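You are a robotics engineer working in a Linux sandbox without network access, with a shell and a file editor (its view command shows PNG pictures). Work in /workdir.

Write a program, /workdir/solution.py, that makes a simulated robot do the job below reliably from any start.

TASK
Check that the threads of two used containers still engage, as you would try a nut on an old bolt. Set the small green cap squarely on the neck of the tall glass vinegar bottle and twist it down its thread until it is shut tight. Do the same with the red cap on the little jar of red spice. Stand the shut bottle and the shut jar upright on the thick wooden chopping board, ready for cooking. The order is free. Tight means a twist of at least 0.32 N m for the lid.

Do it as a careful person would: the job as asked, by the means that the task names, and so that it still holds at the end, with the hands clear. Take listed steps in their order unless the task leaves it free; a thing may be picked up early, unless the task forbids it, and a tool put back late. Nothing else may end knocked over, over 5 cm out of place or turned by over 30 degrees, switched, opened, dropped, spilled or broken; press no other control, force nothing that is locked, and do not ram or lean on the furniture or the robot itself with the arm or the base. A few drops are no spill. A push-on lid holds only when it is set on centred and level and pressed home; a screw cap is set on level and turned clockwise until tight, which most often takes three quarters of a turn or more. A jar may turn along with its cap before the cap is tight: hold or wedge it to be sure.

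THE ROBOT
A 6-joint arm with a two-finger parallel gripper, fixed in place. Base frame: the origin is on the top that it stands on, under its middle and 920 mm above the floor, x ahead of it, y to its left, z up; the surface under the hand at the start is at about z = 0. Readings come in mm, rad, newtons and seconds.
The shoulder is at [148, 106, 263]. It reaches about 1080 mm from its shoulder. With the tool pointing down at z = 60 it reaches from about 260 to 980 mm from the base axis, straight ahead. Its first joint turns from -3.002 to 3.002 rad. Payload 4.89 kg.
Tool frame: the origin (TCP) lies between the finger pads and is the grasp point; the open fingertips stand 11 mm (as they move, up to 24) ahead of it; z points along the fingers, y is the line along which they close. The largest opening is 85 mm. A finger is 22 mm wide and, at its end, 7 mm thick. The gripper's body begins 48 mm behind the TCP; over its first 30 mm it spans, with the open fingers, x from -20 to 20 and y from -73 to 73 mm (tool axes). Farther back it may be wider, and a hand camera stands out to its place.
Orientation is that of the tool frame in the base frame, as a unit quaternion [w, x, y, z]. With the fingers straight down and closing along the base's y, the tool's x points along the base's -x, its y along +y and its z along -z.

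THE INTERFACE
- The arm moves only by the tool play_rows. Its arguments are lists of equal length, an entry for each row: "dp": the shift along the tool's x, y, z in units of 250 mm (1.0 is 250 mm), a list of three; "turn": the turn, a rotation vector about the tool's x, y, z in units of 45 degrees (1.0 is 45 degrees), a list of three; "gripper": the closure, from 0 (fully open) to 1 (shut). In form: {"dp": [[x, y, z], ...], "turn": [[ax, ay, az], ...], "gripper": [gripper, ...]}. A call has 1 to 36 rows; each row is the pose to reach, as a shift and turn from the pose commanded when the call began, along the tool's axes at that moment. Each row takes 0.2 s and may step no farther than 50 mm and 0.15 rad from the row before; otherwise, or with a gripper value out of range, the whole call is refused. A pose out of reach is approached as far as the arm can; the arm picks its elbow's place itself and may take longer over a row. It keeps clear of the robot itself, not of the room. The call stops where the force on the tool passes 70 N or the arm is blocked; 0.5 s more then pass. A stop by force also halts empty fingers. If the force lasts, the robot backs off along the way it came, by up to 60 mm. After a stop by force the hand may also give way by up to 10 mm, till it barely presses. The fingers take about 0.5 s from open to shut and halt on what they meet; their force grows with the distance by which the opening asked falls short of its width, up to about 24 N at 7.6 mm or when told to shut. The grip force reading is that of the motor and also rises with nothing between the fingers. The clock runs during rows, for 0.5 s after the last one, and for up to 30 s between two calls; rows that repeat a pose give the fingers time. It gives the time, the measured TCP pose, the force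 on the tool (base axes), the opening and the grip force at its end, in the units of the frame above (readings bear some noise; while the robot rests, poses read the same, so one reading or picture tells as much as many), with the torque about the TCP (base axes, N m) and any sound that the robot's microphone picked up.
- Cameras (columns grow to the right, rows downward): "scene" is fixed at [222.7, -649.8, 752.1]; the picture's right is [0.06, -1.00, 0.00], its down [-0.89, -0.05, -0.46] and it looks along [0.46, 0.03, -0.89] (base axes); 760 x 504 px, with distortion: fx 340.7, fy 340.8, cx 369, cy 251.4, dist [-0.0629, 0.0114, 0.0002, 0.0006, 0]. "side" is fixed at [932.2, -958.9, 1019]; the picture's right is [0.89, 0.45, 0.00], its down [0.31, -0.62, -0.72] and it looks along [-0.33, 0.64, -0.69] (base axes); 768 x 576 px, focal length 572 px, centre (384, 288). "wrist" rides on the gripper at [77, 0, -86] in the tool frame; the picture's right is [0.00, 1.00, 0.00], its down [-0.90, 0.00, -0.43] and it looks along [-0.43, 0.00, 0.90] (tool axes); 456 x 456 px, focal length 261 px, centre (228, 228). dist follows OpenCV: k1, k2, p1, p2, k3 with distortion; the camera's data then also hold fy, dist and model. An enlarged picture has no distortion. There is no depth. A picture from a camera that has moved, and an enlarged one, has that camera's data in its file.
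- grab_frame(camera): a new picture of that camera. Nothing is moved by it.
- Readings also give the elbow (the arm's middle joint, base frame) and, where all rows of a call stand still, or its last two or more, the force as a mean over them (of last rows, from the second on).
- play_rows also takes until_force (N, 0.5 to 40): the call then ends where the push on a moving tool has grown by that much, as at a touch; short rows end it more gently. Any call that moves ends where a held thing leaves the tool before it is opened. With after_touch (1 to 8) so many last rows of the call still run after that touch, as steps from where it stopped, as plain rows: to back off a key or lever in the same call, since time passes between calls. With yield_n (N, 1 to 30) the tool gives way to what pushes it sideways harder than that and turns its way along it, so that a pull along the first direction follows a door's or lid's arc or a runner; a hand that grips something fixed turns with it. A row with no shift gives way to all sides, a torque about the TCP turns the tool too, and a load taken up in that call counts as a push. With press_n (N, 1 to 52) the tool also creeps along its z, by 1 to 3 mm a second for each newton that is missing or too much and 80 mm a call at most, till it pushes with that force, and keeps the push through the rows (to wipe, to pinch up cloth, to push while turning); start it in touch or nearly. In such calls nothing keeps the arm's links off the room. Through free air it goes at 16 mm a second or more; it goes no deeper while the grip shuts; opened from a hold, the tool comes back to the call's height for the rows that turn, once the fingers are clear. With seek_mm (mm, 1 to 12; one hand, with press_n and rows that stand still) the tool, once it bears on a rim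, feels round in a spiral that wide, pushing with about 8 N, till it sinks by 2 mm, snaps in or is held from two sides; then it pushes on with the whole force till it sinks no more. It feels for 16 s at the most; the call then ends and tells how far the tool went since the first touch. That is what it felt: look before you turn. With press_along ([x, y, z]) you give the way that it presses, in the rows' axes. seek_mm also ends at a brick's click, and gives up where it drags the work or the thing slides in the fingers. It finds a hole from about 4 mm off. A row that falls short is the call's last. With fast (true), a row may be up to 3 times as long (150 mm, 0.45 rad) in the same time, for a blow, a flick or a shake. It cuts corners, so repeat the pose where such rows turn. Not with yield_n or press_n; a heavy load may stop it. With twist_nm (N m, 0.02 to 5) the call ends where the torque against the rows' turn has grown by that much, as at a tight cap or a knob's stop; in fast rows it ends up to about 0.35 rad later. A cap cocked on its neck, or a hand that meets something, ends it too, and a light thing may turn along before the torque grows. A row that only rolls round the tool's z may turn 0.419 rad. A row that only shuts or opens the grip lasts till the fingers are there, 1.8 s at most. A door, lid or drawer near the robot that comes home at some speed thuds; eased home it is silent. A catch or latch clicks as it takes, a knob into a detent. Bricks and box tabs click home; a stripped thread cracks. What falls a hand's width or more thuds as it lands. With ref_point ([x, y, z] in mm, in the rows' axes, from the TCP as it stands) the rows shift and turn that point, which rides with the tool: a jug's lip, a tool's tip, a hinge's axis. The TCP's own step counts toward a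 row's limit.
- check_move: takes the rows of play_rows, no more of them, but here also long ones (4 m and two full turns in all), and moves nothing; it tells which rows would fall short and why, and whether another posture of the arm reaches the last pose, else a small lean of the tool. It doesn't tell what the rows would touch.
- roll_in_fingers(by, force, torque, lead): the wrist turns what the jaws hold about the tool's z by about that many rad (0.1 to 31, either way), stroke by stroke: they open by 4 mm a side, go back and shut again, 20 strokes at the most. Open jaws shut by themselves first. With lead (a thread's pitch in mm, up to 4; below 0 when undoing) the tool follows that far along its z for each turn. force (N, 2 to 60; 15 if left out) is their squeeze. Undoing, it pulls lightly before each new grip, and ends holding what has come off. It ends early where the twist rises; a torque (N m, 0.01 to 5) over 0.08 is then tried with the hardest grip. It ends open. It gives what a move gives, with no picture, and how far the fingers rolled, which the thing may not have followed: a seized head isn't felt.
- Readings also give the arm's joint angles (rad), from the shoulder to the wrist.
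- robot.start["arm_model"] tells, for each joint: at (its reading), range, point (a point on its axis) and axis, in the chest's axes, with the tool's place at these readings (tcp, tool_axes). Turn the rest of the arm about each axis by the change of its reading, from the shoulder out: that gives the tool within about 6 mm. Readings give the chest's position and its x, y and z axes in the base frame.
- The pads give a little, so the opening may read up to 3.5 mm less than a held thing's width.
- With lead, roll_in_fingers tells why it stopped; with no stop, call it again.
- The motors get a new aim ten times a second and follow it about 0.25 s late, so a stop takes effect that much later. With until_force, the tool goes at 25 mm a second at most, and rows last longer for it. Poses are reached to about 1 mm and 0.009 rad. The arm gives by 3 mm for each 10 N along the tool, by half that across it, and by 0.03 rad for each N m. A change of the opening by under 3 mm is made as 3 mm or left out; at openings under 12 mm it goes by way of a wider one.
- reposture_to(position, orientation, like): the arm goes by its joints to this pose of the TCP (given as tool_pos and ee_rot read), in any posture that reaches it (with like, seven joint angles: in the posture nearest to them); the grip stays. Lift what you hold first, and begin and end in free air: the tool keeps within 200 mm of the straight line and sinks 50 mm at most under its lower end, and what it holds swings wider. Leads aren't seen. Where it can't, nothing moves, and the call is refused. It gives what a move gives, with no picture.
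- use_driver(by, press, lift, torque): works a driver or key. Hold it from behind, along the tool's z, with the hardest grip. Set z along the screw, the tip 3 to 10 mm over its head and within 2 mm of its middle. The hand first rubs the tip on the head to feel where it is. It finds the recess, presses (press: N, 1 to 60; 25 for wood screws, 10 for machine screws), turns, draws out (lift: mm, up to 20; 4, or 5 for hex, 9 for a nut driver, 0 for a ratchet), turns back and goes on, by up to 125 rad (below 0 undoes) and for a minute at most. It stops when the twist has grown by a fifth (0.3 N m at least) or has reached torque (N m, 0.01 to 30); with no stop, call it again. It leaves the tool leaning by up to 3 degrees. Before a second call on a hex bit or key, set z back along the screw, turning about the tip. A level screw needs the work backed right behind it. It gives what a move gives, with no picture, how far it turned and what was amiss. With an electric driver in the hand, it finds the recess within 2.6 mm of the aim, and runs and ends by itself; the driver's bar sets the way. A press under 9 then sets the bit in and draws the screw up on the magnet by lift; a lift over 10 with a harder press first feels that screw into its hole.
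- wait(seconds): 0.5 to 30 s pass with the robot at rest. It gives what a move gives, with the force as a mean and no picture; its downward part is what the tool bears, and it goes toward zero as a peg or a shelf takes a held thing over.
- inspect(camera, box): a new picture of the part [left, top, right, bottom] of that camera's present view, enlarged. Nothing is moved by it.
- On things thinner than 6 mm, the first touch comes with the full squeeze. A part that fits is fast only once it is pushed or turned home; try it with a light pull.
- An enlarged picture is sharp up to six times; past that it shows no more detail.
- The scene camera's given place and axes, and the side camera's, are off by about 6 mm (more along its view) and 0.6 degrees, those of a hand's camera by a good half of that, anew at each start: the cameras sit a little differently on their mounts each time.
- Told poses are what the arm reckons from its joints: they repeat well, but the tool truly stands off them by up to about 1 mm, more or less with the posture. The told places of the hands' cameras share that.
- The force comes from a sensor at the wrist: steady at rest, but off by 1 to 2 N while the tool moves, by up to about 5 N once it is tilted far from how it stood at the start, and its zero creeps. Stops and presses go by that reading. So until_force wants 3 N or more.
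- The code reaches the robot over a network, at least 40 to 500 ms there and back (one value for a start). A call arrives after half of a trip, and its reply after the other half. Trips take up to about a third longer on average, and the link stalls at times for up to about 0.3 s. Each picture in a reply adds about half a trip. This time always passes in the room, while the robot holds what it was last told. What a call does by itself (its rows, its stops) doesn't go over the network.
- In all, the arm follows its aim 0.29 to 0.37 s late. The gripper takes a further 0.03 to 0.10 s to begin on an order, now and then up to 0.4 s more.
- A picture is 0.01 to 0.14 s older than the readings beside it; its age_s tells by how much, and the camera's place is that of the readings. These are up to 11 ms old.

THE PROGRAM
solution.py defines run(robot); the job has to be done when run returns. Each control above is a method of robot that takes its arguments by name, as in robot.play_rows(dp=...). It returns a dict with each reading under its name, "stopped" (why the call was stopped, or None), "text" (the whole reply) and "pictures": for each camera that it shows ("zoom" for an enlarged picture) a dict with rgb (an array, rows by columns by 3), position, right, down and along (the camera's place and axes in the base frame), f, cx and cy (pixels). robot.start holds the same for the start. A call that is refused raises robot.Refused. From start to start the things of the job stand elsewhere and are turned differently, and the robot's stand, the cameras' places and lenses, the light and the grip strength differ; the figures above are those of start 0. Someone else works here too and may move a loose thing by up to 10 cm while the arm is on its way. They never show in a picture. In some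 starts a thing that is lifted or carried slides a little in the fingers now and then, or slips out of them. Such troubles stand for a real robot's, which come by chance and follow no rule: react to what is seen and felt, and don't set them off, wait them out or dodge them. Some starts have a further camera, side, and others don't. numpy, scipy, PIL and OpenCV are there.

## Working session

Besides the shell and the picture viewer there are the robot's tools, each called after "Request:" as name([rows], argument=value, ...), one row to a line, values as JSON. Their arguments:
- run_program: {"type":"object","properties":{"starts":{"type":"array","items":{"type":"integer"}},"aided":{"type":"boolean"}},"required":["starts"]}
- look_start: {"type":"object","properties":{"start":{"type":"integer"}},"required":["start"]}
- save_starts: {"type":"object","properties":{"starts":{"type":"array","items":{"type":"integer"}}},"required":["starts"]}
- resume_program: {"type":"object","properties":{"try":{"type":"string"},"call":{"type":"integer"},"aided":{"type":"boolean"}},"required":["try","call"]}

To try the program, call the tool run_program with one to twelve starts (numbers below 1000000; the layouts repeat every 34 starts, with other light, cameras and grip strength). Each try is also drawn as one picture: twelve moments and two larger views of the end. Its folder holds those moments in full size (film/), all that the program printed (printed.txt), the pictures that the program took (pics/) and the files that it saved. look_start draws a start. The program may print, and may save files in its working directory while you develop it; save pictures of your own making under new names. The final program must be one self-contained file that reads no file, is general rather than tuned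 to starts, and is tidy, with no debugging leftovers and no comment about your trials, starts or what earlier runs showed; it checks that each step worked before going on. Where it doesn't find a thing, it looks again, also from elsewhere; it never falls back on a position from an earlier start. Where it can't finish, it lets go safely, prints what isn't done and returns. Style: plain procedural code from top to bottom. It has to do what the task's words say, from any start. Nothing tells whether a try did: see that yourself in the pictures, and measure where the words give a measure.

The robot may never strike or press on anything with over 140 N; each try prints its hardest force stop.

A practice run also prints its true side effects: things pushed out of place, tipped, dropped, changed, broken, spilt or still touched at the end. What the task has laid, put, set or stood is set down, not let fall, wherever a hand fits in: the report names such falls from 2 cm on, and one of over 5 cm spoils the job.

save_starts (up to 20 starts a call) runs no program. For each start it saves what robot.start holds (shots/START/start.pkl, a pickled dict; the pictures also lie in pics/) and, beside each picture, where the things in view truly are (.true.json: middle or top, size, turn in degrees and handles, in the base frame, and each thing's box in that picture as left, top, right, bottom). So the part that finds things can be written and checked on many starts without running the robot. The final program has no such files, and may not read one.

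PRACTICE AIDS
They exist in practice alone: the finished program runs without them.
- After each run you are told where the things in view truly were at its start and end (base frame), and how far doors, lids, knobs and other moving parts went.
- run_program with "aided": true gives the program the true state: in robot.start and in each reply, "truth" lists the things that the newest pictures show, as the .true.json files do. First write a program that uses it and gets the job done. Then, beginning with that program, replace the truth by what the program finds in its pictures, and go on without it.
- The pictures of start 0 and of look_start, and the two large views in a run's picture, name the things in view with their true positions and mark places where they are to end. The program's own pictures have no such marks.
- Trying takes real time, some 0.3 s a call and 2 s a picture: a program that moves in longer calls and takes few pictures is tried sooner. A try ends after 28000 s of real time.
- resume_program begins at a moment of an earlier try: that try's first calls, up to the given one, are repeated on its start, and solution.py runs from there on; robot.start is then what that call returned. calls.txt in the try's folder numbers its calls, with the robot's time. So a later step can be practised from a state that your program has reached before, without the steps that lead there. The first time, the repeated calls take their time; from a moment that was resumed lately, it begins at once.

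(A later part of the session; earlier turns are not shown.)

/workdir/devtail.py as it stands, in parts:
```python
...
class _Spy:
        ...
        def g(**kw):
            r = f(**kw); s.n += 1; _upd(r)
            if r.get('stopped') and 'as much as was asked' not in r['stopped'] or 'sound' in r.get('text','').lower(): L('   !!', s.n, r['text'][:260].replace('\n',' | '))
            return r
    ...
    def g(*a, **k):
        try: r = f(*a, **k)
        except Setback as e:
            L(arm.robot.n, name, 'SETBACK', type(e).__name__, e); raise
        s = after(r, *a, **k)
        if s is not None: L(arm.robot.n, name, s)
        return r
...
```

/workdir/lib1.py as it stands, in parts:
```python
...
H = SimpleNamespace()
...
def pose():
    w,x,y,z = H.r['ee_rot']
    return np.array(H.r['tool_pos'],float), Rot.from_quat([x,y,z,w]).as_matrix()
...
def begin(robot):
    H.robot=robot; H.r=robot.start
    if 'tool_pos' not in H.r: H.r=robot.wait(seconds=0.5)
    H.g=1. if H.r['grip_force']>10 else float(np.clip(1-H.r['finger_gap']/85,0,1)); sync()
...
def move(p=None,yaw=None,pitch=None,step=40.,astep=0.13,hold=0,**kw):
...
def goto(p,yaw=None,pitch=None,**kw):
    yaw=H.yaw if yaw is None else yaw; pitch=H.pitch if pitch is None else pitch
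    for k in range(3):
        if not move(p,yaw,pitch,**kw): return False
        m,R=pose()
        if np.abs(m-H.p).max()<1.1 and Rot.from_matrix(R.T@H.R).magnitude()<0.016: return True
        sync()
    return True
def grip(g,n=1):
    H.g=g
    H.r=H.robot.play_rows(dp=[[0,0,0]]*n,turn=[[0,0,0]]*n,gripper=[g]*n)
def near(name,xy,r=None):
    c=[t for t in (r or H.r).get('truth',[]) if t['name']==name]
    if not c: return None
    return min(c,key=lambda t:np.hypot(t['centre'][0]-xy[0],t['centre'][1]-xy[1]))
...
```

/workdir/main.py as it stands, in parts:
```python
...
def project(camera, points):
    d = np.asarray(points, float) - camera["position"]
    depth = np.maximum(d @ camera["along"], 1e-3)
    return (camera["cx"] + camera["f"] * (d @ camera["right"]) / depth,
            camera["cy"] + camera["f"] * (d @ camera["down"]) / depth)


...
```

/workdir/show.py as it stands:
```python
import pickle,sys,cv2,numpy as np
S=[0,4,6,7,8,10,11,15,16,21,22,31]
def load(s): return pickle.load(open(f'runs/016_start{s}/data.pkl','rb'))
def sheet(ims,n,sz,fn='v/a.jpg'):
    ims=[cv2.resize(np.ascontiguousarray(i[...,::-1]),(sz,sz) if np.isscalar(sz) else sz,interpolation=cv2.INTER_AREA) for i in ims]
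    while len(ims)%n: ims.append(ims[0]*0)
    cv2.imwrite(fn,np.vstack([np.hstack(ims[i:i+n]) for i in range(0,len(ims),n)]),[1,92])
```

```bash
cd /workdir; for s in 1 2 3 4 7 9 10 11 15 22 24 31; do echo "== $s"; ./lg $s 'SETBACK|!!|stand_on_board' 230; done
```

```text
== 1
 349 126 stand_on_board true [453, -292, 90] t0 cap [453, -292, 135] t0 turned 270 t=175
1001 284 stand_on_board true [343, -302, 157] t0 cap [343, -302, 268] t0 turned 270 t=372
== 2
 408 127 stand_on_board true [454, -242, 90] t0 cap [454, -242, 135] t0 turned 270 t=180
 589 171 centre_on SETBACK Moved the vinegar bottle has been moved
 589 171 put_cap_on SETBACK Moved the vinegar bottle has been moved
1337 320 stand_on_board true [353, -252, 157] t0 cap [353, -252, 268] t0 turned 270 t=445
== 3
 72 34 hover_over SETBACK Moved the red cap has been moved
 72 34 centre_on SETBACK Moved the red cap has been moved
 72 34 put_cap_on SETBACK Moved the red cap has been moved
 107 51 hover_over SETBACK Moved the red cap has been moved
 107 51 centre_on SETBACK Moved the red cap has been moved
 107 51 put_cap_on SETBACK Moved the red cap has been moved
 132 68 hover_over SETBACK Moved the red cap has been moved
 132 68 centre_on SETBACK Moved the red cap has been moved
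 132 68 put_cap_on SETBACK Moved the red cap has been moved
 156 85 hover_over SETBACK Moved the red cap has been moved
 156 85 centre_on SETBACK Moved the red cap has been moved
 156 85 put_cap_on SETBACK Moved the red cap has been moved
 180 102 hover_over SETBACK Moved the red cap has been moved
 180 102 centre_on SETBACK Moved the red cap has been moved
 180 102 put_cap_on SETBACK Moved the red cap has been moved
 204 119 hover_over SETBACK Moved the red cap has been moved
 204 119 centre_on SETBACK Moved the red cap has been moved
 204 119 put_cap_on SETBACK Moved the red cap has been moved
 230 136 hover_over SETBACK Moved the red cap has been moved
 230 136 centre_on SETBACK Moved the red cap has been moved
 230 136 put_cap_on SETBACK Moved the red cap has been moved
 258 153 hover_over SETBACK Moved the red cap has been moved
 258 153 centre_on SETBACK Moved the red cap has been moved
 258 153 put_cap_on SETBACK Moved the red cap has been moved
 331 179 hover_over SETBACK Moved the green cap has been moved
 331 179 centre_on SETBACK Moved the green cap has been moved
 331 179 put_cap_on SETBACK Moved the green cap has been moved
 356 185 hover_over SETBACK Moved the green cap has been moved
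 356 185 centre_on SETBACK Moved the green cap has been moved
 356 185 put_cap_on SETBACK Moved the green cap has been moved
 383 191 hover_over SETBACK Moved the green cap has been moved
 383 191 centre_on SETBACK Moved the green cap has been moved
 383 191 put_cap_on SETBACK Moved the green cap has been moved
 406 197 hover_over SETBACK Moved the green cap has been moved
 406 197 centre_on SETBACK Moved the green cap has been moved
 406 197 put_cap_on SETBACK Moved the green cap has been moved
 432 203 hover_over SETBACK Moved the green cap has been moved
 432 203 centre_on SETBACK Moved the green cap has been moved
 432 203 put_cap_on SETBACK Moved the green cap has been moved
 457 209 hover_over SETBACK Moved the green cap has been moved
 457 209 centre_on SETBACK Moved the green cap has been moved
 457 209 put_cap_on SETBACK Moved the green cap has been moved
 481 215 hover_over SETBACK Moved the green cap has been moved
 481 215 centre_on SETBACK Moved the green cap has been moved
 481 215 put_cap_on SETBACK Moved the green cap has been moved
 503 221 hover_over SETBACK Moved the green cap has been moved
 503 221 centre_on SETBACK Moved the green cap has been moved
 503 221 put_cap_on SETBACK Moved the green cap has been moved
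== 4
 118 49 put_cap_on SETBACK Setback the red cap has slid in the fingers
 284 124 put_cap_on SETBACK Setback the red cap has slid in the fingers
 465 196 put_cap_on SETBACK Setback the red cap has slid in the fingers
 638 267 put_cap_on SETBACK Setback the red cap has slid in the fingers
 810 340 put_cap_on SETBACK Setback the red cap has slid in the fingers
 982 415 put_cap_on SETBACK Setback the red cap has slid in the fingers
1419 547 hover_over SETBACK Moved the spice jar has been moved
1419 547 stand_on_board SETBACK Moved the spice jar has been moved
1457 557 hover_over SETBACK Moved the spice jar has been moved
1457 557 stand_on_board SETBACK Moved the spice jar has been moved
1754 599 centre_on SETBACK Moved the vinegar bottle has been moved
1822 609 put_cap_on SETBACK Setback the green cap has slid in the fingers
2512 699 put_cap_on SETBACK Setback the green cap has slid in the fingers
3052 771 put_cap_on SETBACK Setback the green cap has slid in the fingers
3206 !! 788 time_s: 1147.5 | tool_pos: [830.1, -42.5, 348.6] | ee_rot: [0.033, -0.028, 0.999, 0] | ft_force: [-0.7, 0.6, 1.1] | moment: [-0.08, -0.11, 0.01] | finger_gap: 0 | grip_force: 29.1 | joint angles: [-0.236, 0.635, 0, 0.9
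3206 788 move SETBACK Setback the green cap slipped out of the fingers
3419 814 locate SETBACK Setback the green cap is not in sight
3419 814 centre_on SETBACK Setback the green cap is not in sight
3419 814 put_cap_on SETBACK Setback the green cap is not in sight
3612 839 locate SETBACK Setback the green cap is not in sight
3612 839 centre_on SETBACK Setback the green cap is not in sight
3612 839 put_cap_on SETBACK Setback the green cap is not in sight
3798 864 locate SETBACK Setback the green cap is not in sight
3798 864 centre_on SETBACK Setback the green cap is not in sight
3798 864 put_cap_on SETBACK Setback the green cap is not in sight
3964 889 locate SETBACK Setback the green cap is not in sight
3964 889 centre_on SETBACK Setback the green cap is not in sight
3964 889 put_cap_on SETBACK Setback the green cap is not in sight
== 7
 47 19 fetch SETBACK Setback there is no free spot for the vinegar bottle
 98 38 fetch SETBACK Setback there is no free spot for the vinegar bottle
 167 57 fetch SETBACK Setback there is no free spot for the vinegar bottle
 212 76 fetch SETBACK Setback there is no free spot for the vinegar bottle
 255 95 fetch SETBACK Setback there is no free spot for the vinegar bottle
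 302 115 fetch SETBACK Setback there is no free spot for the vinegar bottle
 350 135 fetch SETBACK Setback there is no free spot for the vinegar bottle
 401 154 fetch SETBACK Setback there is no free spot for the vinegar bottle
 455 171 fetch SETBACK Setback there is no free spot for the vinegar bottle
 500 188 fetch SETBACK Setback there is no free spot for the vinegar bottle
 546 205 fetch SETBACK Setback there is no free spot for the vinegar bottle
 588 222 fetch SETBACK Setback there is no free spot for the vinegar bottle
 628 239 fetch SETBACK Setback there is no free spot for the vinegar bottle
 679 256 fetch SETBACK Setback there is no free spot for the vinegar bottle
 725 273 fetch SETBACK Setback there is no free spot for the vinegar bottle
 773 290 fetch SETBACK Setback there is no free spot for the vinegar bottle
== 9
 869 141 stand_on_board true [466, -245, 90] t0 cap [466, -245, 135] t0 turned 270 t=246
 969 !! 161 time_s: 279.8 | tool_pos: [780, -50.2, 189.5] | ee_rot: [0.004, -0.024, 1, 0] | ft_force: [0.1, -0.4, -0.9] | moment: [0.05, 0.01, -0.01] | finger_gap: 0 | grip_force: 19.6 | joint angles: [-0.257, 0.644, 0, 1.382, 2.0
 969 161 move SETBACK Setback the green cap slipped out of the fingers
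 969 161 locate SETBACK Setback the green cap slipped out of the fingers
 969 161 centre_on SETBACK Setback the green cap slipped out of the fingers
 969 161 put_cap_on SETBACK Setback the green cap slipped out of the fingers
1205 207 put_cap_on SETBACK Setback the green cap has slid in the fingers
2246 337 stand_on_board true [355, -255, 157] t0 cap [355, -255, 268] t0 turned 270 t=578
== 10
 113 47 hover_over SETBACK Moved the spice jar has been moved
 113 47 centre_on SETBACK Moved the spice jar has been moved
 124 52 hover_over SETBACK Moved the spice jar has been moved
 124 52 centre_on SETBACK Moved the spice jar has been moved
 136 57 hover_over SETBACK Moved the spice jar has been moved
 136 57 centre_on SETBACK Moved the spice jar has been moved
 146 62 hover_over SETBACK Moved the spice jar has been moved
 146 62 centre_on SETBACK Moved the spice jar has been moved
 146 62 put_cap_on SETBACK Setback the red cap does not go onto the neck
 290 129 hover_over SETBACK Moved the spice jar has been moved
 290 129 centre_on SETBACK Moved the spice jar has been moved
 300 134 hover_over SETBACK Moved the spice jar has been moved
 300 134 centre_on SETBACK Moved the spice jar has been moved
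 312 139 hover_over SETBACK Moved the spice jar has been moved
 312 139 centre_on SETBACK Moved the spice jar has been moved
 323 144 hover_over SETBACK Moved the spice jar has been moved
 323 144 centre_on SETBACK Moved the spice jar has been moved
 323 144 put_cap_on SETBACK Setback the red cap does not go onto the neck
 499 208 hover_over SETBACK Moved the spice jar has been moved
 499 208 centre_on SETBACK Moved the spice jar has been moved
 510 215 hover_over SETBACK Moved the spice jar has been moved
 510 215 centre_on SETBACK Moved the spice jar has been moved
 522 220 hover_over SETBACK Moved the spice jar has been moved
 522 220 centre_on SETBACK Moved the spice jar has been moved
 535 227 hover_over SETBACK Moved the spice jar has been moved
 535 227 centre_on SETBACK Moved the spice jar has been moved
 535 227 put_cap_on SETBACK Setback the red cap does not go onto the neck
 708 298 hover_over SETBACK Moved the spice jar has been moved
 708 298 centre_on SETBACK Moved the spice jar has been moved
 719 303 hover_over SETBACK Moved the spice jar has been moved
 719 303 centre_on SETBACK Moved the spice jar has been moved
 728 308 hover_over SETBACK Moved the spice jar has been moved
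 728 308 centre_on SETBACK Moved the spice jar has been moved
 737 313 hover_over SETBACK Moved the spice jar has been moved
 737 313 centre_on SETBACK Moved the spice jar has been moved
 737 313 put_cap_on SETBACK Setback the red cap does not go onto the neck
 892 384 hover_over SETBACK Moved the spice jar has been moved
 892 384 centre_on SETBACK Moved the spice jar has been moved
 904 389 hover_over SETBACK Moved the spice jar has been moved
 904 389 centre_on SETBACK Moved the spice jar has been moved
 916 395 hover_over SETBACK Moved the spice jar has been moved
 916 395 centre_on SETBACK Moved the spice jar has been moved
 926 400 hover_over SETBACK Moved the spice jar has been moved
 926 400 centre_on SETBACK Moved the spice jar has been moved
 926 400 put_cap_on SETBACK Setback the red cap does not go onto the neck
1078 464 hover_over SETBACK Moved the spice jar has been moved
1078 464 centre_on SETBACK Moved the spice jar has been moved
1088 469 hover_over SETBACK Moved the spice jar has been moved
1088 469 centre_on SETBACK Moved the spice jar has been moved
1100 474 hover_over SETBACK Moved the spice jar has been moved
1100 474 centre_on SETBACK Moved the spice jar has been moved
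1111 479 hover_over SETBACK Moved the spice jar has been moved
1111 479 centre_on SETBACK Moved the spice jar has been moved
1111 479 put_cap_on SETBACK Setback the red cap does not go onto the neck
1294 548 hover_over SETBACK Moved the spice jar has been moved
1294 548 centre_on SETBACK Moved the spice jar has been moved
1306 553 hover_over SETBACK Moved the spice jar has been moved
1306 553 centre_on SETBACK Moved the spice jar has been moved
1318 558 hover_over SETBACK Moved the spice jar has been moved
1318 558 centre_on SETBACK Moved the spice jar has been moved
1330 563 hover_over SETBACK Moved the spice jar has been moved
1330 563 centre_on SETBACK Moved the spice jar has been moved
1330 563 put_cap_on SETBACK Setback the red cap does not go onto the neck
1507 632 hover_over SETBACK Moved the spice jar has been moved
1507 632 centre_on SETBACK Moved the spice jar has been moved
1520 637 hover_over SETBACK Moved the spice jar has been moved
1520 637 centre_on SETBACK Moved the spice jar has been moved
1532 642 hover_over SETBACK Moved the spice jar has been moved
1532 642 centre_on SETBACK Moved the spice jar has been moved
1546 647 hover_over SETBACK Moved the spice jar has been moved
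1546 647 centre_on SETBACK Moved the spice jar has been moved
1546 647 put_cap_on SETBACK Setback the red cap does not go onto the neck
2295 750 locate SETBACK Setback the vinegar bottle is not in sight
2295 750 centre_on SETBACK Setback the vinegar bottle is not in sight
2295 750 put_cap_on SETBACK Setback the vinegar bottle is not in sight
2642 790 fetch SETBACK Setback there is no free spot for the vinegar bottle
2797 807 fetch SETBACK Setback there is no free spot for the vinegar bottle
2951 824 fetch SETBACK Setback there is no free spot for the vinegar bottle
3103 842 fetch SETBACK Setback there is no free spot for the vinegar bottle
3254 859 fetch SETBACK Setback there is no free spot for the vinegar bottle
3421 876 fetch SETBACK Setback there is no free spot for the vinegar bottle
3578 893 fetch SETBACK Setback there is no free spot for the vinegar bottle
== 11
 237 72 put_cap_on SETBACK Setback the red cap has slid in the fingers
 617 143 put_cap_on SETBACK Setback the red cap has slid in the fingers
 992 216 put_cap_on SETBACK Setback the red cap has slid in the fingers
1395 287 put_cap_on SETBACK Setback the red cap has slid in the fingers
2022 376 put_cap_on SETBACK Setback the red cap has slid in the fingers
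2481 451 put_cap_on SETBACK Setback the red cap has slid in the fingers
3608 602 hover_over SETBACK Moved the spice jar has been moved
3608 602 stand_on_board SETBACK Moved the spice jar has been moved
3717 614 hover_over SETBACK Moved the spice jar has been moved
3717 614 stand_on_board SETBACK Moved the spice jar has been moved
3919 646 put_cap_on SETBACK Setback the green cap has slid in the fingers
4422 717 put_cap_on SETBACK Setback the green cap has slid in the fingers
4942 794 put_cap_on SETBACK Setback the green cap has slid in the fingers
5363 866 put_cap_on SETBACK Setback the green cap has slid in the fingers
5834 940 put_cap_on SETBACK Setback the green cap has slid in the fingers
6337 1013 put_cap_on SETBACK Setback the green cap has slid in the fingers
6853 1082 put_cap_on SETBACK Setback the green cap has slid in the fingers
7397 1151 put_cap_on SETBACK Setback the green cap has slid in the fingers
== 15
 952 164 stand_on_board true [408, -290, 90] t0 cap [408, -290, 135] t0 turned 271 t=286
1105 195 put_cap_on SETBACK Setback the green cap has slid in the fingers
1533 265 put_cap_on SETBACK Setback the green cap has slid in the fingers
2075 335 put_cap_on SETBACK Setback the green cap has slid in the fingers
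2528 408 put_cap_on SETBACK Setback the green cap has slid in the fingers
2987 477 put_cap_on SETBACK Setback the green cap has slid in the fingers
3459 546 put_cap_on SETBACK Setback the green cap has slid in the fingers
3913 614 put_cap_on SETBACK Setback the green cap has slid in the fingers
4303 683 put_cap_on SETBACK Setback the green cap has slid in the fingers
== 22
 181 !! 73 time_s: 124.5 | tool_pos: [671.6, -171.3, 76.4] | ee_rot: [0.004, -0.003, 1, 0] | ft_force: [0.9, 0.3, 0.1] | moment: [-0.03, 0.12, -0.01] | finger_gap: 0 | grip_force: 18.5 | joint angles: [-0.487, 0.635, 0, 1.756, 2.3
 181 73 move SETBACK Setback the spice jar slipped out of the fingers
 181 73 wedge SETBACK Setback the spice jar slipped out of the fingers
 181 73 tighten SETBACK Setback the spice jar slipped out of the fingers
 510 162 stand_on_board true [402, -292, 90] t0 cap [402, -292, 135] t0 turned 270 t=271
 577 194 put_cap_on SETBACK Setback the green cap has slid in the fingers
 587 !! 196 time_s: 321.5 | tool_pos: [672.3, -156.7, 373.4] | ee_rot: [0.003, -0.479, 0.878, 0] | ft_force: [0.1, 0.2, -0.7] | moment: [-0.01, 0.02, -0.01] | finger_gap: 0 | grip_force: 18.7 | joint angles: [-0.466, 0.305, 0, 1.4
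 587 196 move SETBACK Setback the green cap slipped out of the fingers
 587 196 survey SETBACK Setback the green cap slipped out of the fingers
 862 303 stand_on_board true [302, -305, 157] t0 cap [302, -305, 268] t0 turned 270 t=494
== 24
 527 140 stand_on_board true [460, -292, 90] t0 cap [460, -292, 135] t0 turned 271 t=243
 751 191 centre_on SETBACK Moved the vinegar bottle has been moved
 751 191 put_cap_on SETBACK Moved the vinegar bottle has been moved
1650 337 stand_on_board true [351, -302, 157] t0 cap [351, -302, 268] t0 turned 270 t=587
== 31
 838 153 stand_on_board true [450, -293, 90] t0 cap [450, -293, 135] t0 turned 268 t=254
1375 241 stand_on_board true [339, -301, 157] t0 cap [339, -301, 268] t0 turned 270 t=404
```

```bash
cd /workdir
./lg 10 | awk '$2>=695 && $2<=752' | cut -c1-190; for s in 4 11 15 9 22 1 2 24 31; do echo "== $s"; ./lg $s 'seat_in' | head -6 | cut -d' ' -f4- | tr '\n' ';'; echo; done
```

```text
1703 696 close_on vinegar bottle gap 26 f 24.4 p [1066. 5.6 210.2] true [1067, 6, 117] t0 cap [780, -50, 9] t0 turned 290
1703 696 route [([850., 70.])]
1726 701 feel True [845.1 70.3 215.5] F [0.8, -2.1, 1.7]
1764 703 fetch true [789, 61, 33] t90 cap [780, -50, 9] t0 turned 272 t=987
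1976 717 centre_on green [780. -50.5] e[-0. -0.5] cam [79.6 -2.1]
2022 724 close_on green cap gap 31.2 f 24 p [780. -50.4 26. ] true [780, -50, 9] t0
2029 725 fit_outline reach 12 share 0.65 shift [0.8 0.3]
2029 725 seat_in_fingers [-79.8 1.2] true [780, -50, 9] t0
2077 729 fit_outline reach 30 share 0.33 shift [-1.7 -1.7]
2090 731 fit_outline reach 125 share 0.57 shift [-55.4 8.1]
2131 734 fit_outline reach 125 share 0.57 shift [10.6 -14.5]
2168 737 fit_outline reach 30 share 0.33 shift [12.2 24.2]
2179 739 fit_outline reach 125 share 0.30 shift [62. -28.7]
2215 742 fit_outline reach 125 share 0.33 shift [-59.8 29.8]
2253 745 fit_outline reach 30 share 0.30 shift [-10.1 -25. ]
2263 747 fit_outline reach 125 share 0.28 shift [62.4 -19.6]
2295 750 fit_outline reach 125 share 0.39 shift [-61.3 19.1]
2295 750 locate SETBACK Setback the vinegar bottle is not in sight
2295 750 centre_on SETBACK Setback the vinegar bottle is not in sight
2295 750 put_cap_on SETBACK Setback the vinegar bottle is not in sight
== 4
seat_in_fingers [-80.1 4.7] true [580, -50, 9] t0;seat_in_fingers [-82.5 4.9] true [882, -39, 162] t0;seat_in_fingers [-80.1 5. ] true [570, -50, 9] t0;seat_in_fingers [-86.3 5.9] true [882, -39, 167] t0;seat_in_fingers [-80.2 5. ] true [566, -49, 9] t0;seat_in_fingers [-83.4 4.9] true [882, -38, 163] t0;
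== 11
seat_in_fingers [-73.4 -0.7] true [530, -100, 9] t0;seat_in_fingers [-78. -2.] true [573, -185, 166] t0;seat_in_fingers [-73.4 -0.1] true [493, -31, 9] t0;seat_in_fingers [-76.7 -1.7] true [572, -184, 165] t1;seat_in_fingers [-73.2 -0.4] true [484, -28, 9] t0;seat_in_fingers [-82.2 -0.7] true [572, -186, 169] t1;
== 15
seat_in_fingers [-77.2 -1.8] true [480, -101, 9] t0;seat_in_fingers [-77.6 -1.7] true [637, -106, 159] t0;seat_in_fingers [-77.6 -2.1] true [637, -105, 158] t0;[-80.1 -2. ] true [730, -100, 9] t0;[-78. -0.8] true [852, 10, 278] t0;[-79.8 -2. ] true [731, -111, 9] t0;
== 9
seat_in_fingers [-76.4 1.1] true [531, -50, 9] t1;seat_in_fingers [-77.1 1.2] true [500, 81, 160] t1;seat_in_fingers [-74.7 1.7] true [780, -51, 9] t0;[-75.3 1.2] true [813, -49, 9] t0;[-77.7 1.1] true [732, 89, 282] t0;[-75.9 1.2] true [810, -50, 9] t0;
== 22
seat_in_fingers [-73.5 -1.7] true [480, -99, 9] t1;seat_in_fingers [-73.5 -1.8] true [758, -162, 158] t0;seat_in_fingers [-72.9 -2.1] true [730, -100, 9] t0;seat_in_fingers [-74.1 -2. ] true [849, -8, 281] t0;seat_in_fingers [-72.5 -1.8] true [695, -141, 9] t0;seat_in_fingers [-72.5 -2.1] true [851, -8, 278] t0;
== 1
seat_in_fingers [-78.8 -2.5] true [530, -101, 9] t0;seat_in_fingers [-79. -2.6] true [668, 3, 158] t0;seat_in_fingers [-80.3 -2.6] true [780, -100, 9] t0;seat_in_fingers [-80.5 -2.7] true [857, 11, 279] t0;seat_in_fingers [-80.3 -2.7] true [856, 11, 279] t0;seat_in_fingers [-80.3 -2.6] true [856, 11, 279] t0;
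== 2
seat_in_fingers [-76.4 1.6] true [530, -50, 9] t1;seat_in_fingers [-76.6 1.1] true [676, 51, 158] t0;seat_in_fingers [-76.8 1.2] true [780, -50, 9] t0;seat_in_fingers [-76.4 1.4] true [771, -49, 9] t0;seat_in_fingers [-76.4 1. ] true [846, 69, 279] t0;
== 24
seat_in_fingers [-76.2 4.5] true [531, -100, 9] t0;seat_in_fingers [-76.6 4.8] true [520, -36, 158] t0;seat_in_fingers [-76.4 4.8] true [517, -33, 158] t0;seat_in_fingers [-76.7 4.5] true [779, -100, 9] t1;[-77.1 4.1] true [751, -91, 9] t0;[-77.2 4.5] true [838, 10, 278] t0;
== 31
seat_in_fingers [-75.8 -3.9] true [530, -100, 9] t0;seat_in_fingers [-75.9 -3.9] true [706, -149, 158] t0;seat_in_fingers [-76. -3.8] true [704, -150, 158] t0;seat_in_fingers [-76. -3.9] true [780, -100, 9] t0;seat_in_fingers [-76.3 -4.1] true [710, 52, 279] t0;
```

```bash
cd /workdir; cat > fits.py <<'E'
import pickle,glob,cv2,numpy as np
from show import sheet
import main as M
def fits(s,run=None):
    d=sorted(glob.glob(f'runs/{run or "*"}_start{s}'))[-1]
    return pickle.load(open(d+'/data.pkl','rb'))[0]
def draw(f,r=None,outline=None):
    pic,tint,ol,foot,xy,reach,res,T=f; r=r or res; ol=outline or ol
    im=pic['rgb'].copy(); fa=np.arctan2(*(pic['position'][:2]-r[0])[::-1])
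    for rad,z,a,b in ol:
        t=np.radians(np.arange(a+4,b,8.)); t=fa+np.r_[t,-t]
        u,v=M.project(pic,np.c_[r[0][0]+abs(rad)*np.cos(t),r[0][1]+abs(rad)*np.sin(t),np.full(len(t),foot+z)])
        for x,y in zip(u,v): cv2.circle(im,(int(x),int(y)),2,(0,255,255),-1)
    cv2.putText(im,'%.2f r%d'%(r[1],reach),(5,30),0,1,(255,255,0),2)
    return im
E
python - <<'E'
from fits import *
ims=[]
F=fits(3); ims+=[draw(f) for f in F if f[6][1]<0.75][:2]
F=fits(10); ims+=[draw(f) for f in F if f[6][1]<0.75][:2]
F=fits(4); ims+=[draw(f) for f in F if f[6][1]<0.75 and f[1]=='redness'][-2:]
for s in (4,11,15):
    F=fits(s); g=[f for f in F if f[5]==12]; ims+=[draw(f) for f in (g[:2] if s!=15 else g[2:4])]
sheet(ims,6,280)
E
```

```text
(no output)
```

View /workdir/v/a.jpg

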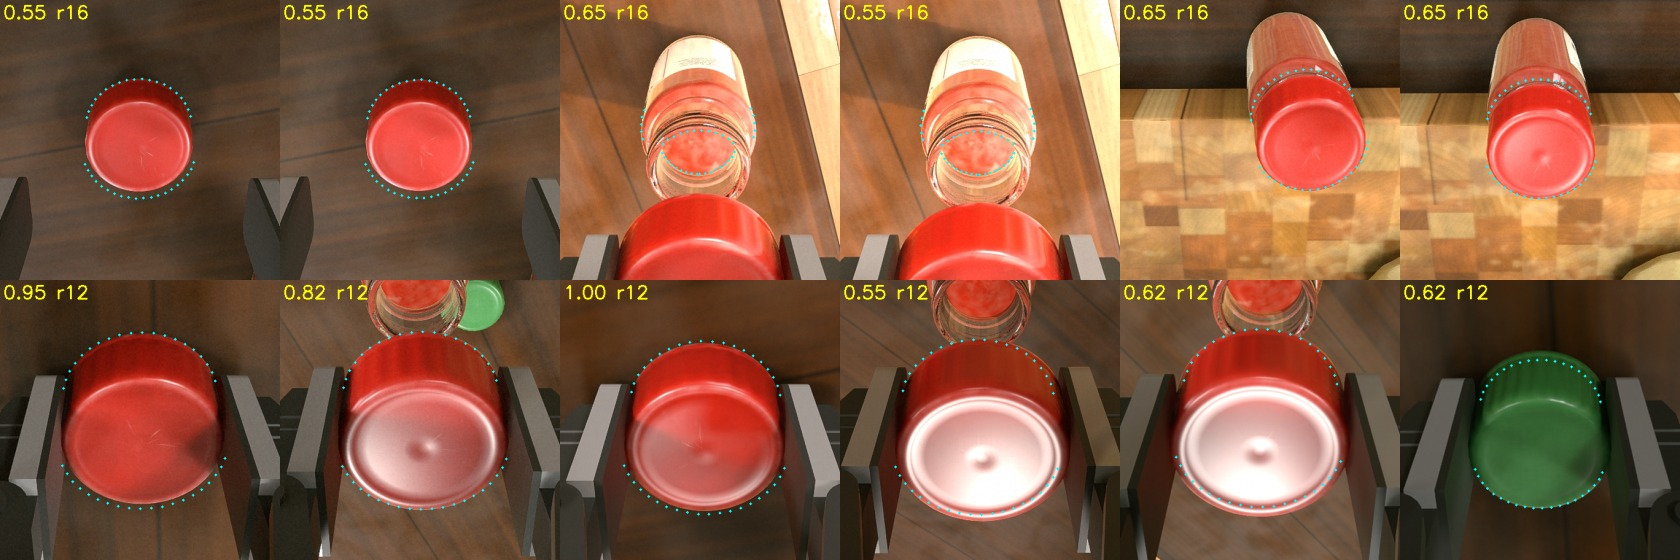

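```bash
cd /workdir; for s in 9 11 15 31 1 2 24; do ./lg $s 'close_on vin' | head -1 | cut -c1-80; done; for s in 4 11 9 22 1 10; do ./lg $s 'close_on red' | head -1 | cut -c1-80; done
cat lib1.py > solution.py; cat >> solution.py <<'E'
def run(robot):
    begin(robot); H.g=0.25
    out=open('log.txt','w'); D=[]
    goto([560,-70,330],0,0); r=robot.grab_frame(camera='wrist')
    c=[t for t in r['truth'] if t['name']=='lid' and t['size'][0]>35][0]['centre']
    def rel(tag,pic=False):
        p,R=pose(); l=near('lid',p)
        if pic: D.append((tag,robot.inspect(camera='wrist',box=[138,195,318,375])['pictures']['zoom'],p,R,l))
        print(tag,'%.0f'%H.r['time_s'],R.T@(l['centre']-p) if l else None,l and l['tilt'],H.r['finger_gap'],H.r['grip_force'],(H.r['stopped'] or '')[:30],file=out,flush=True)
    goto([c[0],c[1],60],-1.3); robot.grab_frame(camera='wrist'); goto([c[0],c[1],25.5]); grip(1); rel('grip',1)
    H.r=robot.wait(seconds=2); rel('wait')
    move(H.p+[0,0,20],step=10); rel('up20',1)
    H.r=robot.wait(seconds=3); rel('wait')
    for i in range(3): move(H.p+[0,0,80]); rel('up80',i==2)
    H.r=robot.wait(seconds=3); rel('wait')
    for i in range(2): move(H.p+[0,80,0]); rel('side')
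    move(yaw=H.yaw+2.8,astep=0.4); rel('roll',1)
    move(H.p-[0,0,40]); rel('down')
    for i in range(2): move(H.p+[80,0,0]); rel('side')
    move(H.p-[160,160,0]); rel('back',1)
    pickle.dump(D,open('data.pkl','wb'))
E
```

```text
 79 28 close_on vinegar bottle gap 26 f 25 p [708.9 -60.2 228.3] true [708, -60,
 63 29 close_on vinegar bottle gap 25.7 f 42.9 p [785.6 -9.5 227.9] true [789, -
 67 29 close_on vinegar bottle gap 25.9 f 28.8 p [703.1 -24. 228. ] true [704, -
 70 29 close_on vinegar bottle gap 25.6 f 33.3 p [740.2 16.8 228.6] true [740, 1
 368 137 close_on vinegar bottle gap 29.1 f 33.6 p [886.1 -60.3 209.2] true [896
 429 137 close_on vinegar bottle gap 30.4 f 26.1 p [951.5 84.5 208.5] true [960,
 546 150 close_on vinegar bottle gap 30.3 f 24.4 p [1005.5 -138. 208.8] true [10
 73 36 close_on red cap gap 38.9 f 38.2 p [579.8 -49.9 25.2] true [580, -50, 9] 
 185 59 close_on red cap gap 38.9 f 42.9 p [529.6 -99.5 25.3] true [530, -100, 9
 206 53 close_on red cap gap 39.3 f 24.6 p [530.7 -50.4 25.4] true [531, -50, 9]
 97 37 close_on red cap gap 39.2 f 22.9 p [479.7 -98.8 25.7] true [480, -99, 9] 
 75 37 close_on red cap gap 39.3 f 33.2 p [530.3 -100.7 25.3] true [530, -101, 9
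 87 37 close_on red cap gap 38.8 f 23.7 p [529.1 -49.7 25.2] true [530, -50, 9] 
```

Request:
run_program(starts=[4,11,10,9,22,1], aided=true)

```text
start 4: the program ran to its end; ended at 34 s after 25 calls; force stops 0; side effects: spice jar/cap is still touched; picture: runs/019_start4/film.png
truly, at the start (base frame, mm): vinegar bottle middle [965.0, 111.0, 117.0], turned 167.0 degrees; spice jar middle [882.0, -39.0, 50.0], turned 92.0 degrees; chopping board middle [472.0, -410.0, 20.0], turned 180.0 degrees
truly, at the end (base frame, mm): vinegar bottle middle [965.0, 111.0, 117.0], turned 167.0 degrees; spice jar middle [882.0, -39.0, 50.0], turned 92.0 degrees; chopping board middle [472.0, -410.0, 20.0], turned 180.0 degrees; lid middle [580.0, -51.0, 221.0], turned -16.0 degrees; peeled potato middle [619.0, -290.0, 63.0], turned -161.0 degrees; lid middle [830.0, -50.0, 9.0], turned 180.0 degrees; glass water bowl middle [482.0, -410.0, 83.0], turned -180.0 degrees

start 11: the program ran to its end; ended at 36 s after 25 calls; force stops 0; side effects: spice jar/cap is still touched; picture: runs/019_start11/film.png
truly, at the start (base frame, mm): vinegar bottle middle [789.0, -9.0, 117.0], turned 53.0 degrees; spice jar middle [573.0, -185.0, 50.0], turned -62.0 degrees; chopping board middle [422.0, -460.0, 20.0], turned 180.0 degrees; glass water bowl middle [432.0, -460.0, 83.0], turned -180.0 degrees; potato middle [95.0, -448.0, 88.0], turned -85.0 degrees; potato middle [84.0, -375.0, 72.0], turned 136.0 degrees
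truly, at the end (base frame, mm): vinegar bottle middle [789.0, -9.0, 117.0], turned 53.0 degrees; spice jar middle [573.0, -185.0, 50.0], turned -62.0 degrees; chopping board middle [422.0, -460.0, 20.0], turned 180.0 degrees; lid middle [530.0, -100.0, 233.0], turned -17.0 degrees; peeled potato middle [569.0, -340.0, 63.0], turned -161.0 degrees; lid middle [780.0, -100.0, 9.0], turned 180.0 degrees; glass water bowl middle [432.0, -460.0, 83.0], turned -180.0 degrees

start 10: the program ran to its end; ended at 33 s after 25 calls; force stops 0; side effects: spice jar/cap is still touched; picture: runs/019_start10/film.png
truly, at the start (base frame, mm): vinegar bottle middle [1067.0, 6.0, 117.0], turned 110.0 degrees; spice jar middle [617.0, 103.0, 50.0], turned -18.0 degrees; chopping board middle [422.0, -410.0, 20.0], turned 180.0 degrees
truly, at the end (base frame, mm): vinegar bottle middle [1067.0, 6.0, 117.0], turned 110.0 degrees; spice jar middle [617.0, 103.0, 50.0], turned -18.0 degrees; chopping board middle [422.0, -410.0, 20.0], turned 180.0 degrees; lid middle [529.0, -49.0, 229.0], turned -20.0 degrees; peeled potato middle [569.0, -290.0, 63.0], turned -161.0 degrees; lid middle [780.0, -50.0, 9.0], turned 180.0 degrees; glass water bowl middle [432.0, -410.0, 83.0], turned -180.0 degrees

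start 9: the program ran to its end; ended at 40 s after 25 calls; force stops 0; side effects: spice jar/cap is still touched; picture: runs/019_start9/film.png
truly, at the start (base frame, mm): vinegar bottle middle [708.0, -61.0, 117.0], turned 69.0 degrees; spice jar middle [497.0, 81.0, 50.0], turned 126.0 degrees; chopping board middle [422.0, -410.0, 20.0], turned 180.0 degrees
truly, at the end (base frame, mm): vinegar bottle middle [708.0, -61.0, 117.0], turned 69.0 degrees; spice jar middle [497.0, 81.0, 50.0], turned 126.0 degrees; chopping board middle [422.0, -410.0, 20.0], turned 180.0 degrees; lid middle [530.0, -49.0, 231.0], turned -17.0 degrees; peeled potato middle [569.0, -290.0, 63.0], turned -161.0 degrees; lid middle [780.0, -50.0, 9.0], turned 180.0 degrees; glass water bowl middle [432.0, -410.0, 83.0], turned -180.0 degrees

start 22: the program ran to its end; ended at 40 s after 25 calls; force stops 0; side effects: spice jar/cap is still touched; picture: runs/019_start22/film.png
truly, at the start (base frame, mm): vinegar bottle middle [850.0, -8.0, 117.0], turned -42.0 degrees; spice jar middle [755.0, -162.0, 50.0], turned 73.0 degrees; chopping board middle [372.0, -460.0, 20.0], turned 180.0 degrees; glass water bowl middle [382.0, -460.0, 83.0], turned 180.0 degrees; peeled potato middle [519.0, -340.0, 63.0], turned -161.0 degrees
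truly, at the end (base frame, mm): vinegar bottle middle [850.0, -8.0, 117.0], turned -42.0 degrees; spice jar middle [755.0, -162.0, 50.0], turned 73.0 degrees; chopping board middle [372.0, -460.0, 20.0], turned 180.0 degrees; lid middle [480.0, -100.0, 230.0], turned -17.0 degrees; peeled potato middle [519.0, -340.0, 63.0], turned -161.0 degrees; lid middle [730.0, -100.0, 9.0], turned 180.0 degrees; glass water bowl middle [382.0, -460.0, 83.0], turned 180.0 degrees

start 1: the program ran to its end; ended at 31 s after 25 calls; force stops 0; side effects: spice jar/cap is still touched; picture: runs/019_start1/film.png
truly, at the start (base frame, mm): vinegar bottle middle [896.0, -61.0, 117.0], turned -171.0 degrees; spice jar middle [667.0, 4.0, 50.0], turned 143.0 degrees; chopping board middle [422.0, -460.0, 20.0], turned 180.0 degrees; peeled potato middle [569.0, -340.0, 63.0], turned -161.0 degrees; glass water bowl middle [432.0, -460.0, 83.0], turned 180.0 degrees; lid middle [530.0, -100.0, 9.0], turned 180.0 degrees
truly, at the end (base frame, mm): vinegar bottle middle [896.0, -61.0, 117.0], turned -171.0 degrees; spice jar middle [667.0, 4.0, 50.0], turned 143.0 degrees; chopping board middle [422.0, -460.0, 20.0], turned 180.0 degrees; lid middle [530.0, -99.0, 229.0], turned -19.0 degrees; peeled potato middle [569.0, -340.0, 63.0], turned -161.0 degrees; lid middle [780.0, -100.0, 9.0], turned 180.0 degrees; glass water bowl middle [432.0, -460.0, 83.0], turned 180.0 degrees
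truly, parts that move: cloth drawer slides from 0 (shut) to 350 (open) mm: 0 at the start, 0 to 0 on the way, 0 at the end
```

```bash
cd /workdir; for s in 4 11 10 9 22 1; do echo "== $s"; ./lg $s | tr '\n' ';'; echo; done
```

```text
== 4
grip 9 [0.2 0.1 16.5] 0 38.9 38.2 ;wait 11 [0.2 0.1 16.5] 0 38.9 37.4 ;up20 13 [0.3 0.2 16.3] 0 38.9 37.8 ;wait 16 [0.4 0.1 16.3] 0 38.9 37.5 ;up80 18 [-0. 0.3 16.3] 0 38.9 37.4 ;up80 19 [0.2 -0.1 15.9] 0 38.9 37.7 ;up80 20 [-0. 0.1 16.9] 0 38.9 37.7 ;wait 24 [0.1 -0.1 16.9] 0 38.9 38 ;side 25 [-0.1 0. 16.7] 0 38.9 37.3 ;side 26 [1.2 -0.5 25.4] 0 38.9 37.5 ;roll 28 [0.9 -0.3 25. ] 0 38.9 37.9 ;down 29 [0.8 0.3 25.4] 0 38.9 37.4 ;side 30 [1.4 -0. 25.4] 0 38.9 37.3 ;side 32 [1.5 -0.1 24.7] 0 38.9 37.6 ;back 34 [1.1 -0.4 24.8] 0 38.9 38.2 ;
== 11
grip 10 [-0.5 0.2 16.5] 0 38.9 43.4 ;wait 13 [-0.5 0.2 16.5] 0 38.9 43.4 ;up20 14 [-0.9 0.3 16.9] 0 38.9 42.8 ;wait 18 [-0.8 0.1 17. ] 0 38.9 43 ;up80 19 [-0.5 0.3 16.7] 0 38.9 43.1 ;up80 20 [-1. -0.4 16.5] 0 38.9 43.1 ;up80 22 [-0.1 0. 16.6] 0 38.9 42.4 ;wait 25 [-0.2 0.4 16.6] 0 38.9 43.1 ;side 27 [-0.6 0.3 16.5] 0 38.9 42.5 ;side 28 [-0.1 0.2 16.4] 0 38.9 42.6 ;roll 30 [0. -0.3 16.9] 0 38.9 43.2 ;down 31 [0.3 -0.4 16.6] 0 38.9 43.2 ;side 33 [0.2 -0. 16.7] 0 38.9 43.3 ;side 34 [-0.5 -0.2 16.8] 0 38.9 43 ;back 36 [0.2 -0.2 12.6] 1 38.3 42.7 ;
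== 10
grip 7 [-0.1 0.3 16.7] 0 38.8 24 ;wait 10 [-0.1 0.3 16.7] 0 38.8 23.6 ;up20 11 [-0.2 0.3 16.7] 0 38.8 22 ;wait 15 [-0.1 0.3 16.7] 0 38.8 24.2 ;up80 16 [0.1 0. 16.3] 0 38.8 24 ;up80 17 [-0.1 0. 16.2] 0 38.8 24.3 ;up80 18 [-0. 0.3 16.4] 0 38.8 23.9 ;wait 22 [0.1 0. 16.3] 0 38.8 23.9 ;side 24 [-0.4 0.2 16.4] 0 38.8 23.4 ;side 25 [-0.2 0.1 16. ] 0 38.8 23.9 ;roll 27 [-0. -0.1 16.8] 0 38.8 23.6 ;down 28 [0.2 0.2 17. ] 0 38.8 23.9 ;side 29 [-0.9 0.5 16. ] 0 38.8 23.7 ;side 31 [-1. -0.5 16.5] 0 38.8 24.1 ;back 33 [-0.7 0.2 16.2] 0 38.8 23.7 ;
== 9
grip 10 [-0.4 0.1 17.1] 0 38.7 24.7 ;wait 13 [-0.4 0.1 17.1] 0 38.7 24.4 ;up20 14 [-0.5 0.1 17.6] 0 38.7 24.3 ;wait 19 [-0.5 -0.1 17.4] 0 38.7 24.9 ;up80 20 [-0.3 -0.3 16.7] 0 38.7 24.8 ;up80 22 [-0.3 -0.3 17. ] 0 38.7 24.5 ;up80 23 [-0.5 0.2 16.9] 0 38.7 23.7 ;wait 27 [-0.5 0.1 16.6] 0 38.7 24.1 ;side 29 [-0.5 -0.4 16.5] 0 38.7 24.4 ;side 30 [-0.4 -0.1 16.3] 1 38.7 23.7 ;roll 32 [-0.8 0.2 17.1] 0 38.7 24.2 ;down 34 [-0.6 0.1 16.8] 0 38.7 24.4 ;side 36 [-1. -0.3 16.6] 0 38.7 24.6 ;side 37 [-0.2 0.2 14.5] 0 38.5 24.6 ;back 39 [-1. -0. 13.9] 0 38.5 23.9 ;
== 22
grip 12 [-0.8 0.5 16.3] 0 38.8 22.6 ;wait 15 [-0.8 0.5 16.3] 0 38.8 22.8 ;up20 16 [-0.4 -0.6 16.6] 0 38.8 22.8 ;wait 21 [-0.6 0.2 16.6] 0 38.8 22.6 ;up80 22 [-1. -0.1 16.4] 0 38.8 22.7 ;up80 23 [-1.4 -0.5 16.7] 0 38.8 22.2 ;up80 24 [-1.5 -0.4 16.4] 0 38.8 23 ;wait 29 [-1.3 -0.6 16.3] 0 38.8 22.9 ;side 30 [-1.5 -0.3 15.1] 1 38.8 22.5 ;side 31 [-1.5 0.2 15. ] 1 38.8 22.1 ;roll 34 [-0.2 0. 15.4] 1 38.8 22.9 ;down 35 [-0.4 -0.2 15.4] 1 38.8 22.7 ;side 36 [0.1 -0.6 15.6] 1 38.8 22.2 ;side 38 [-0.3 -0.2 15.2] 1 38.8 22.7 ;back 40 [0.3 -0.3 15.3] 1 38.8 22.7 ;
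== 1
grip 8 [0.1 0.7 16.4] 0 38.7 33.6 ;wait 10 [0.1 0.7 16.4] 0 38.7 33.5 ;up20 11 [-0. -0. 16.5] 0 38.7 34 ;wait 15 [-0. -0.1 16.5] 0 38.7 34 ;up80 16 [0. -0.1 15.9] 0 38.7 33.6 ;up80 17 [-0.4 -0.3 16.7] 0 38.7 33.1 ;up80 18 [-0.6 0.6 16. ] 0 38.7 33.4 ;wait 22 [-0.6 0.6 16.7] 0 38.7 33.6 ;side 23 [-0.9 0.7 16.3] 0 38.7 33.2 ;side 24 [-0.4 -0.1 16.2] 0 38.7 33.9 ;roll 26 [-0.9 -0.4 16.5] 0 38.7 33.5 ;down 27 [-0.6 0.4 16.2] 0 38.7 33.7 ;side 28 [-0.4 -0.1 16.6] 0 38.7 34.1 ;side 29 [-0.6 0.1 15.8] 0 38.7 33.8 ;back 31 [-0.9 -0.5 16.5] 0 38.7 34 ;
```

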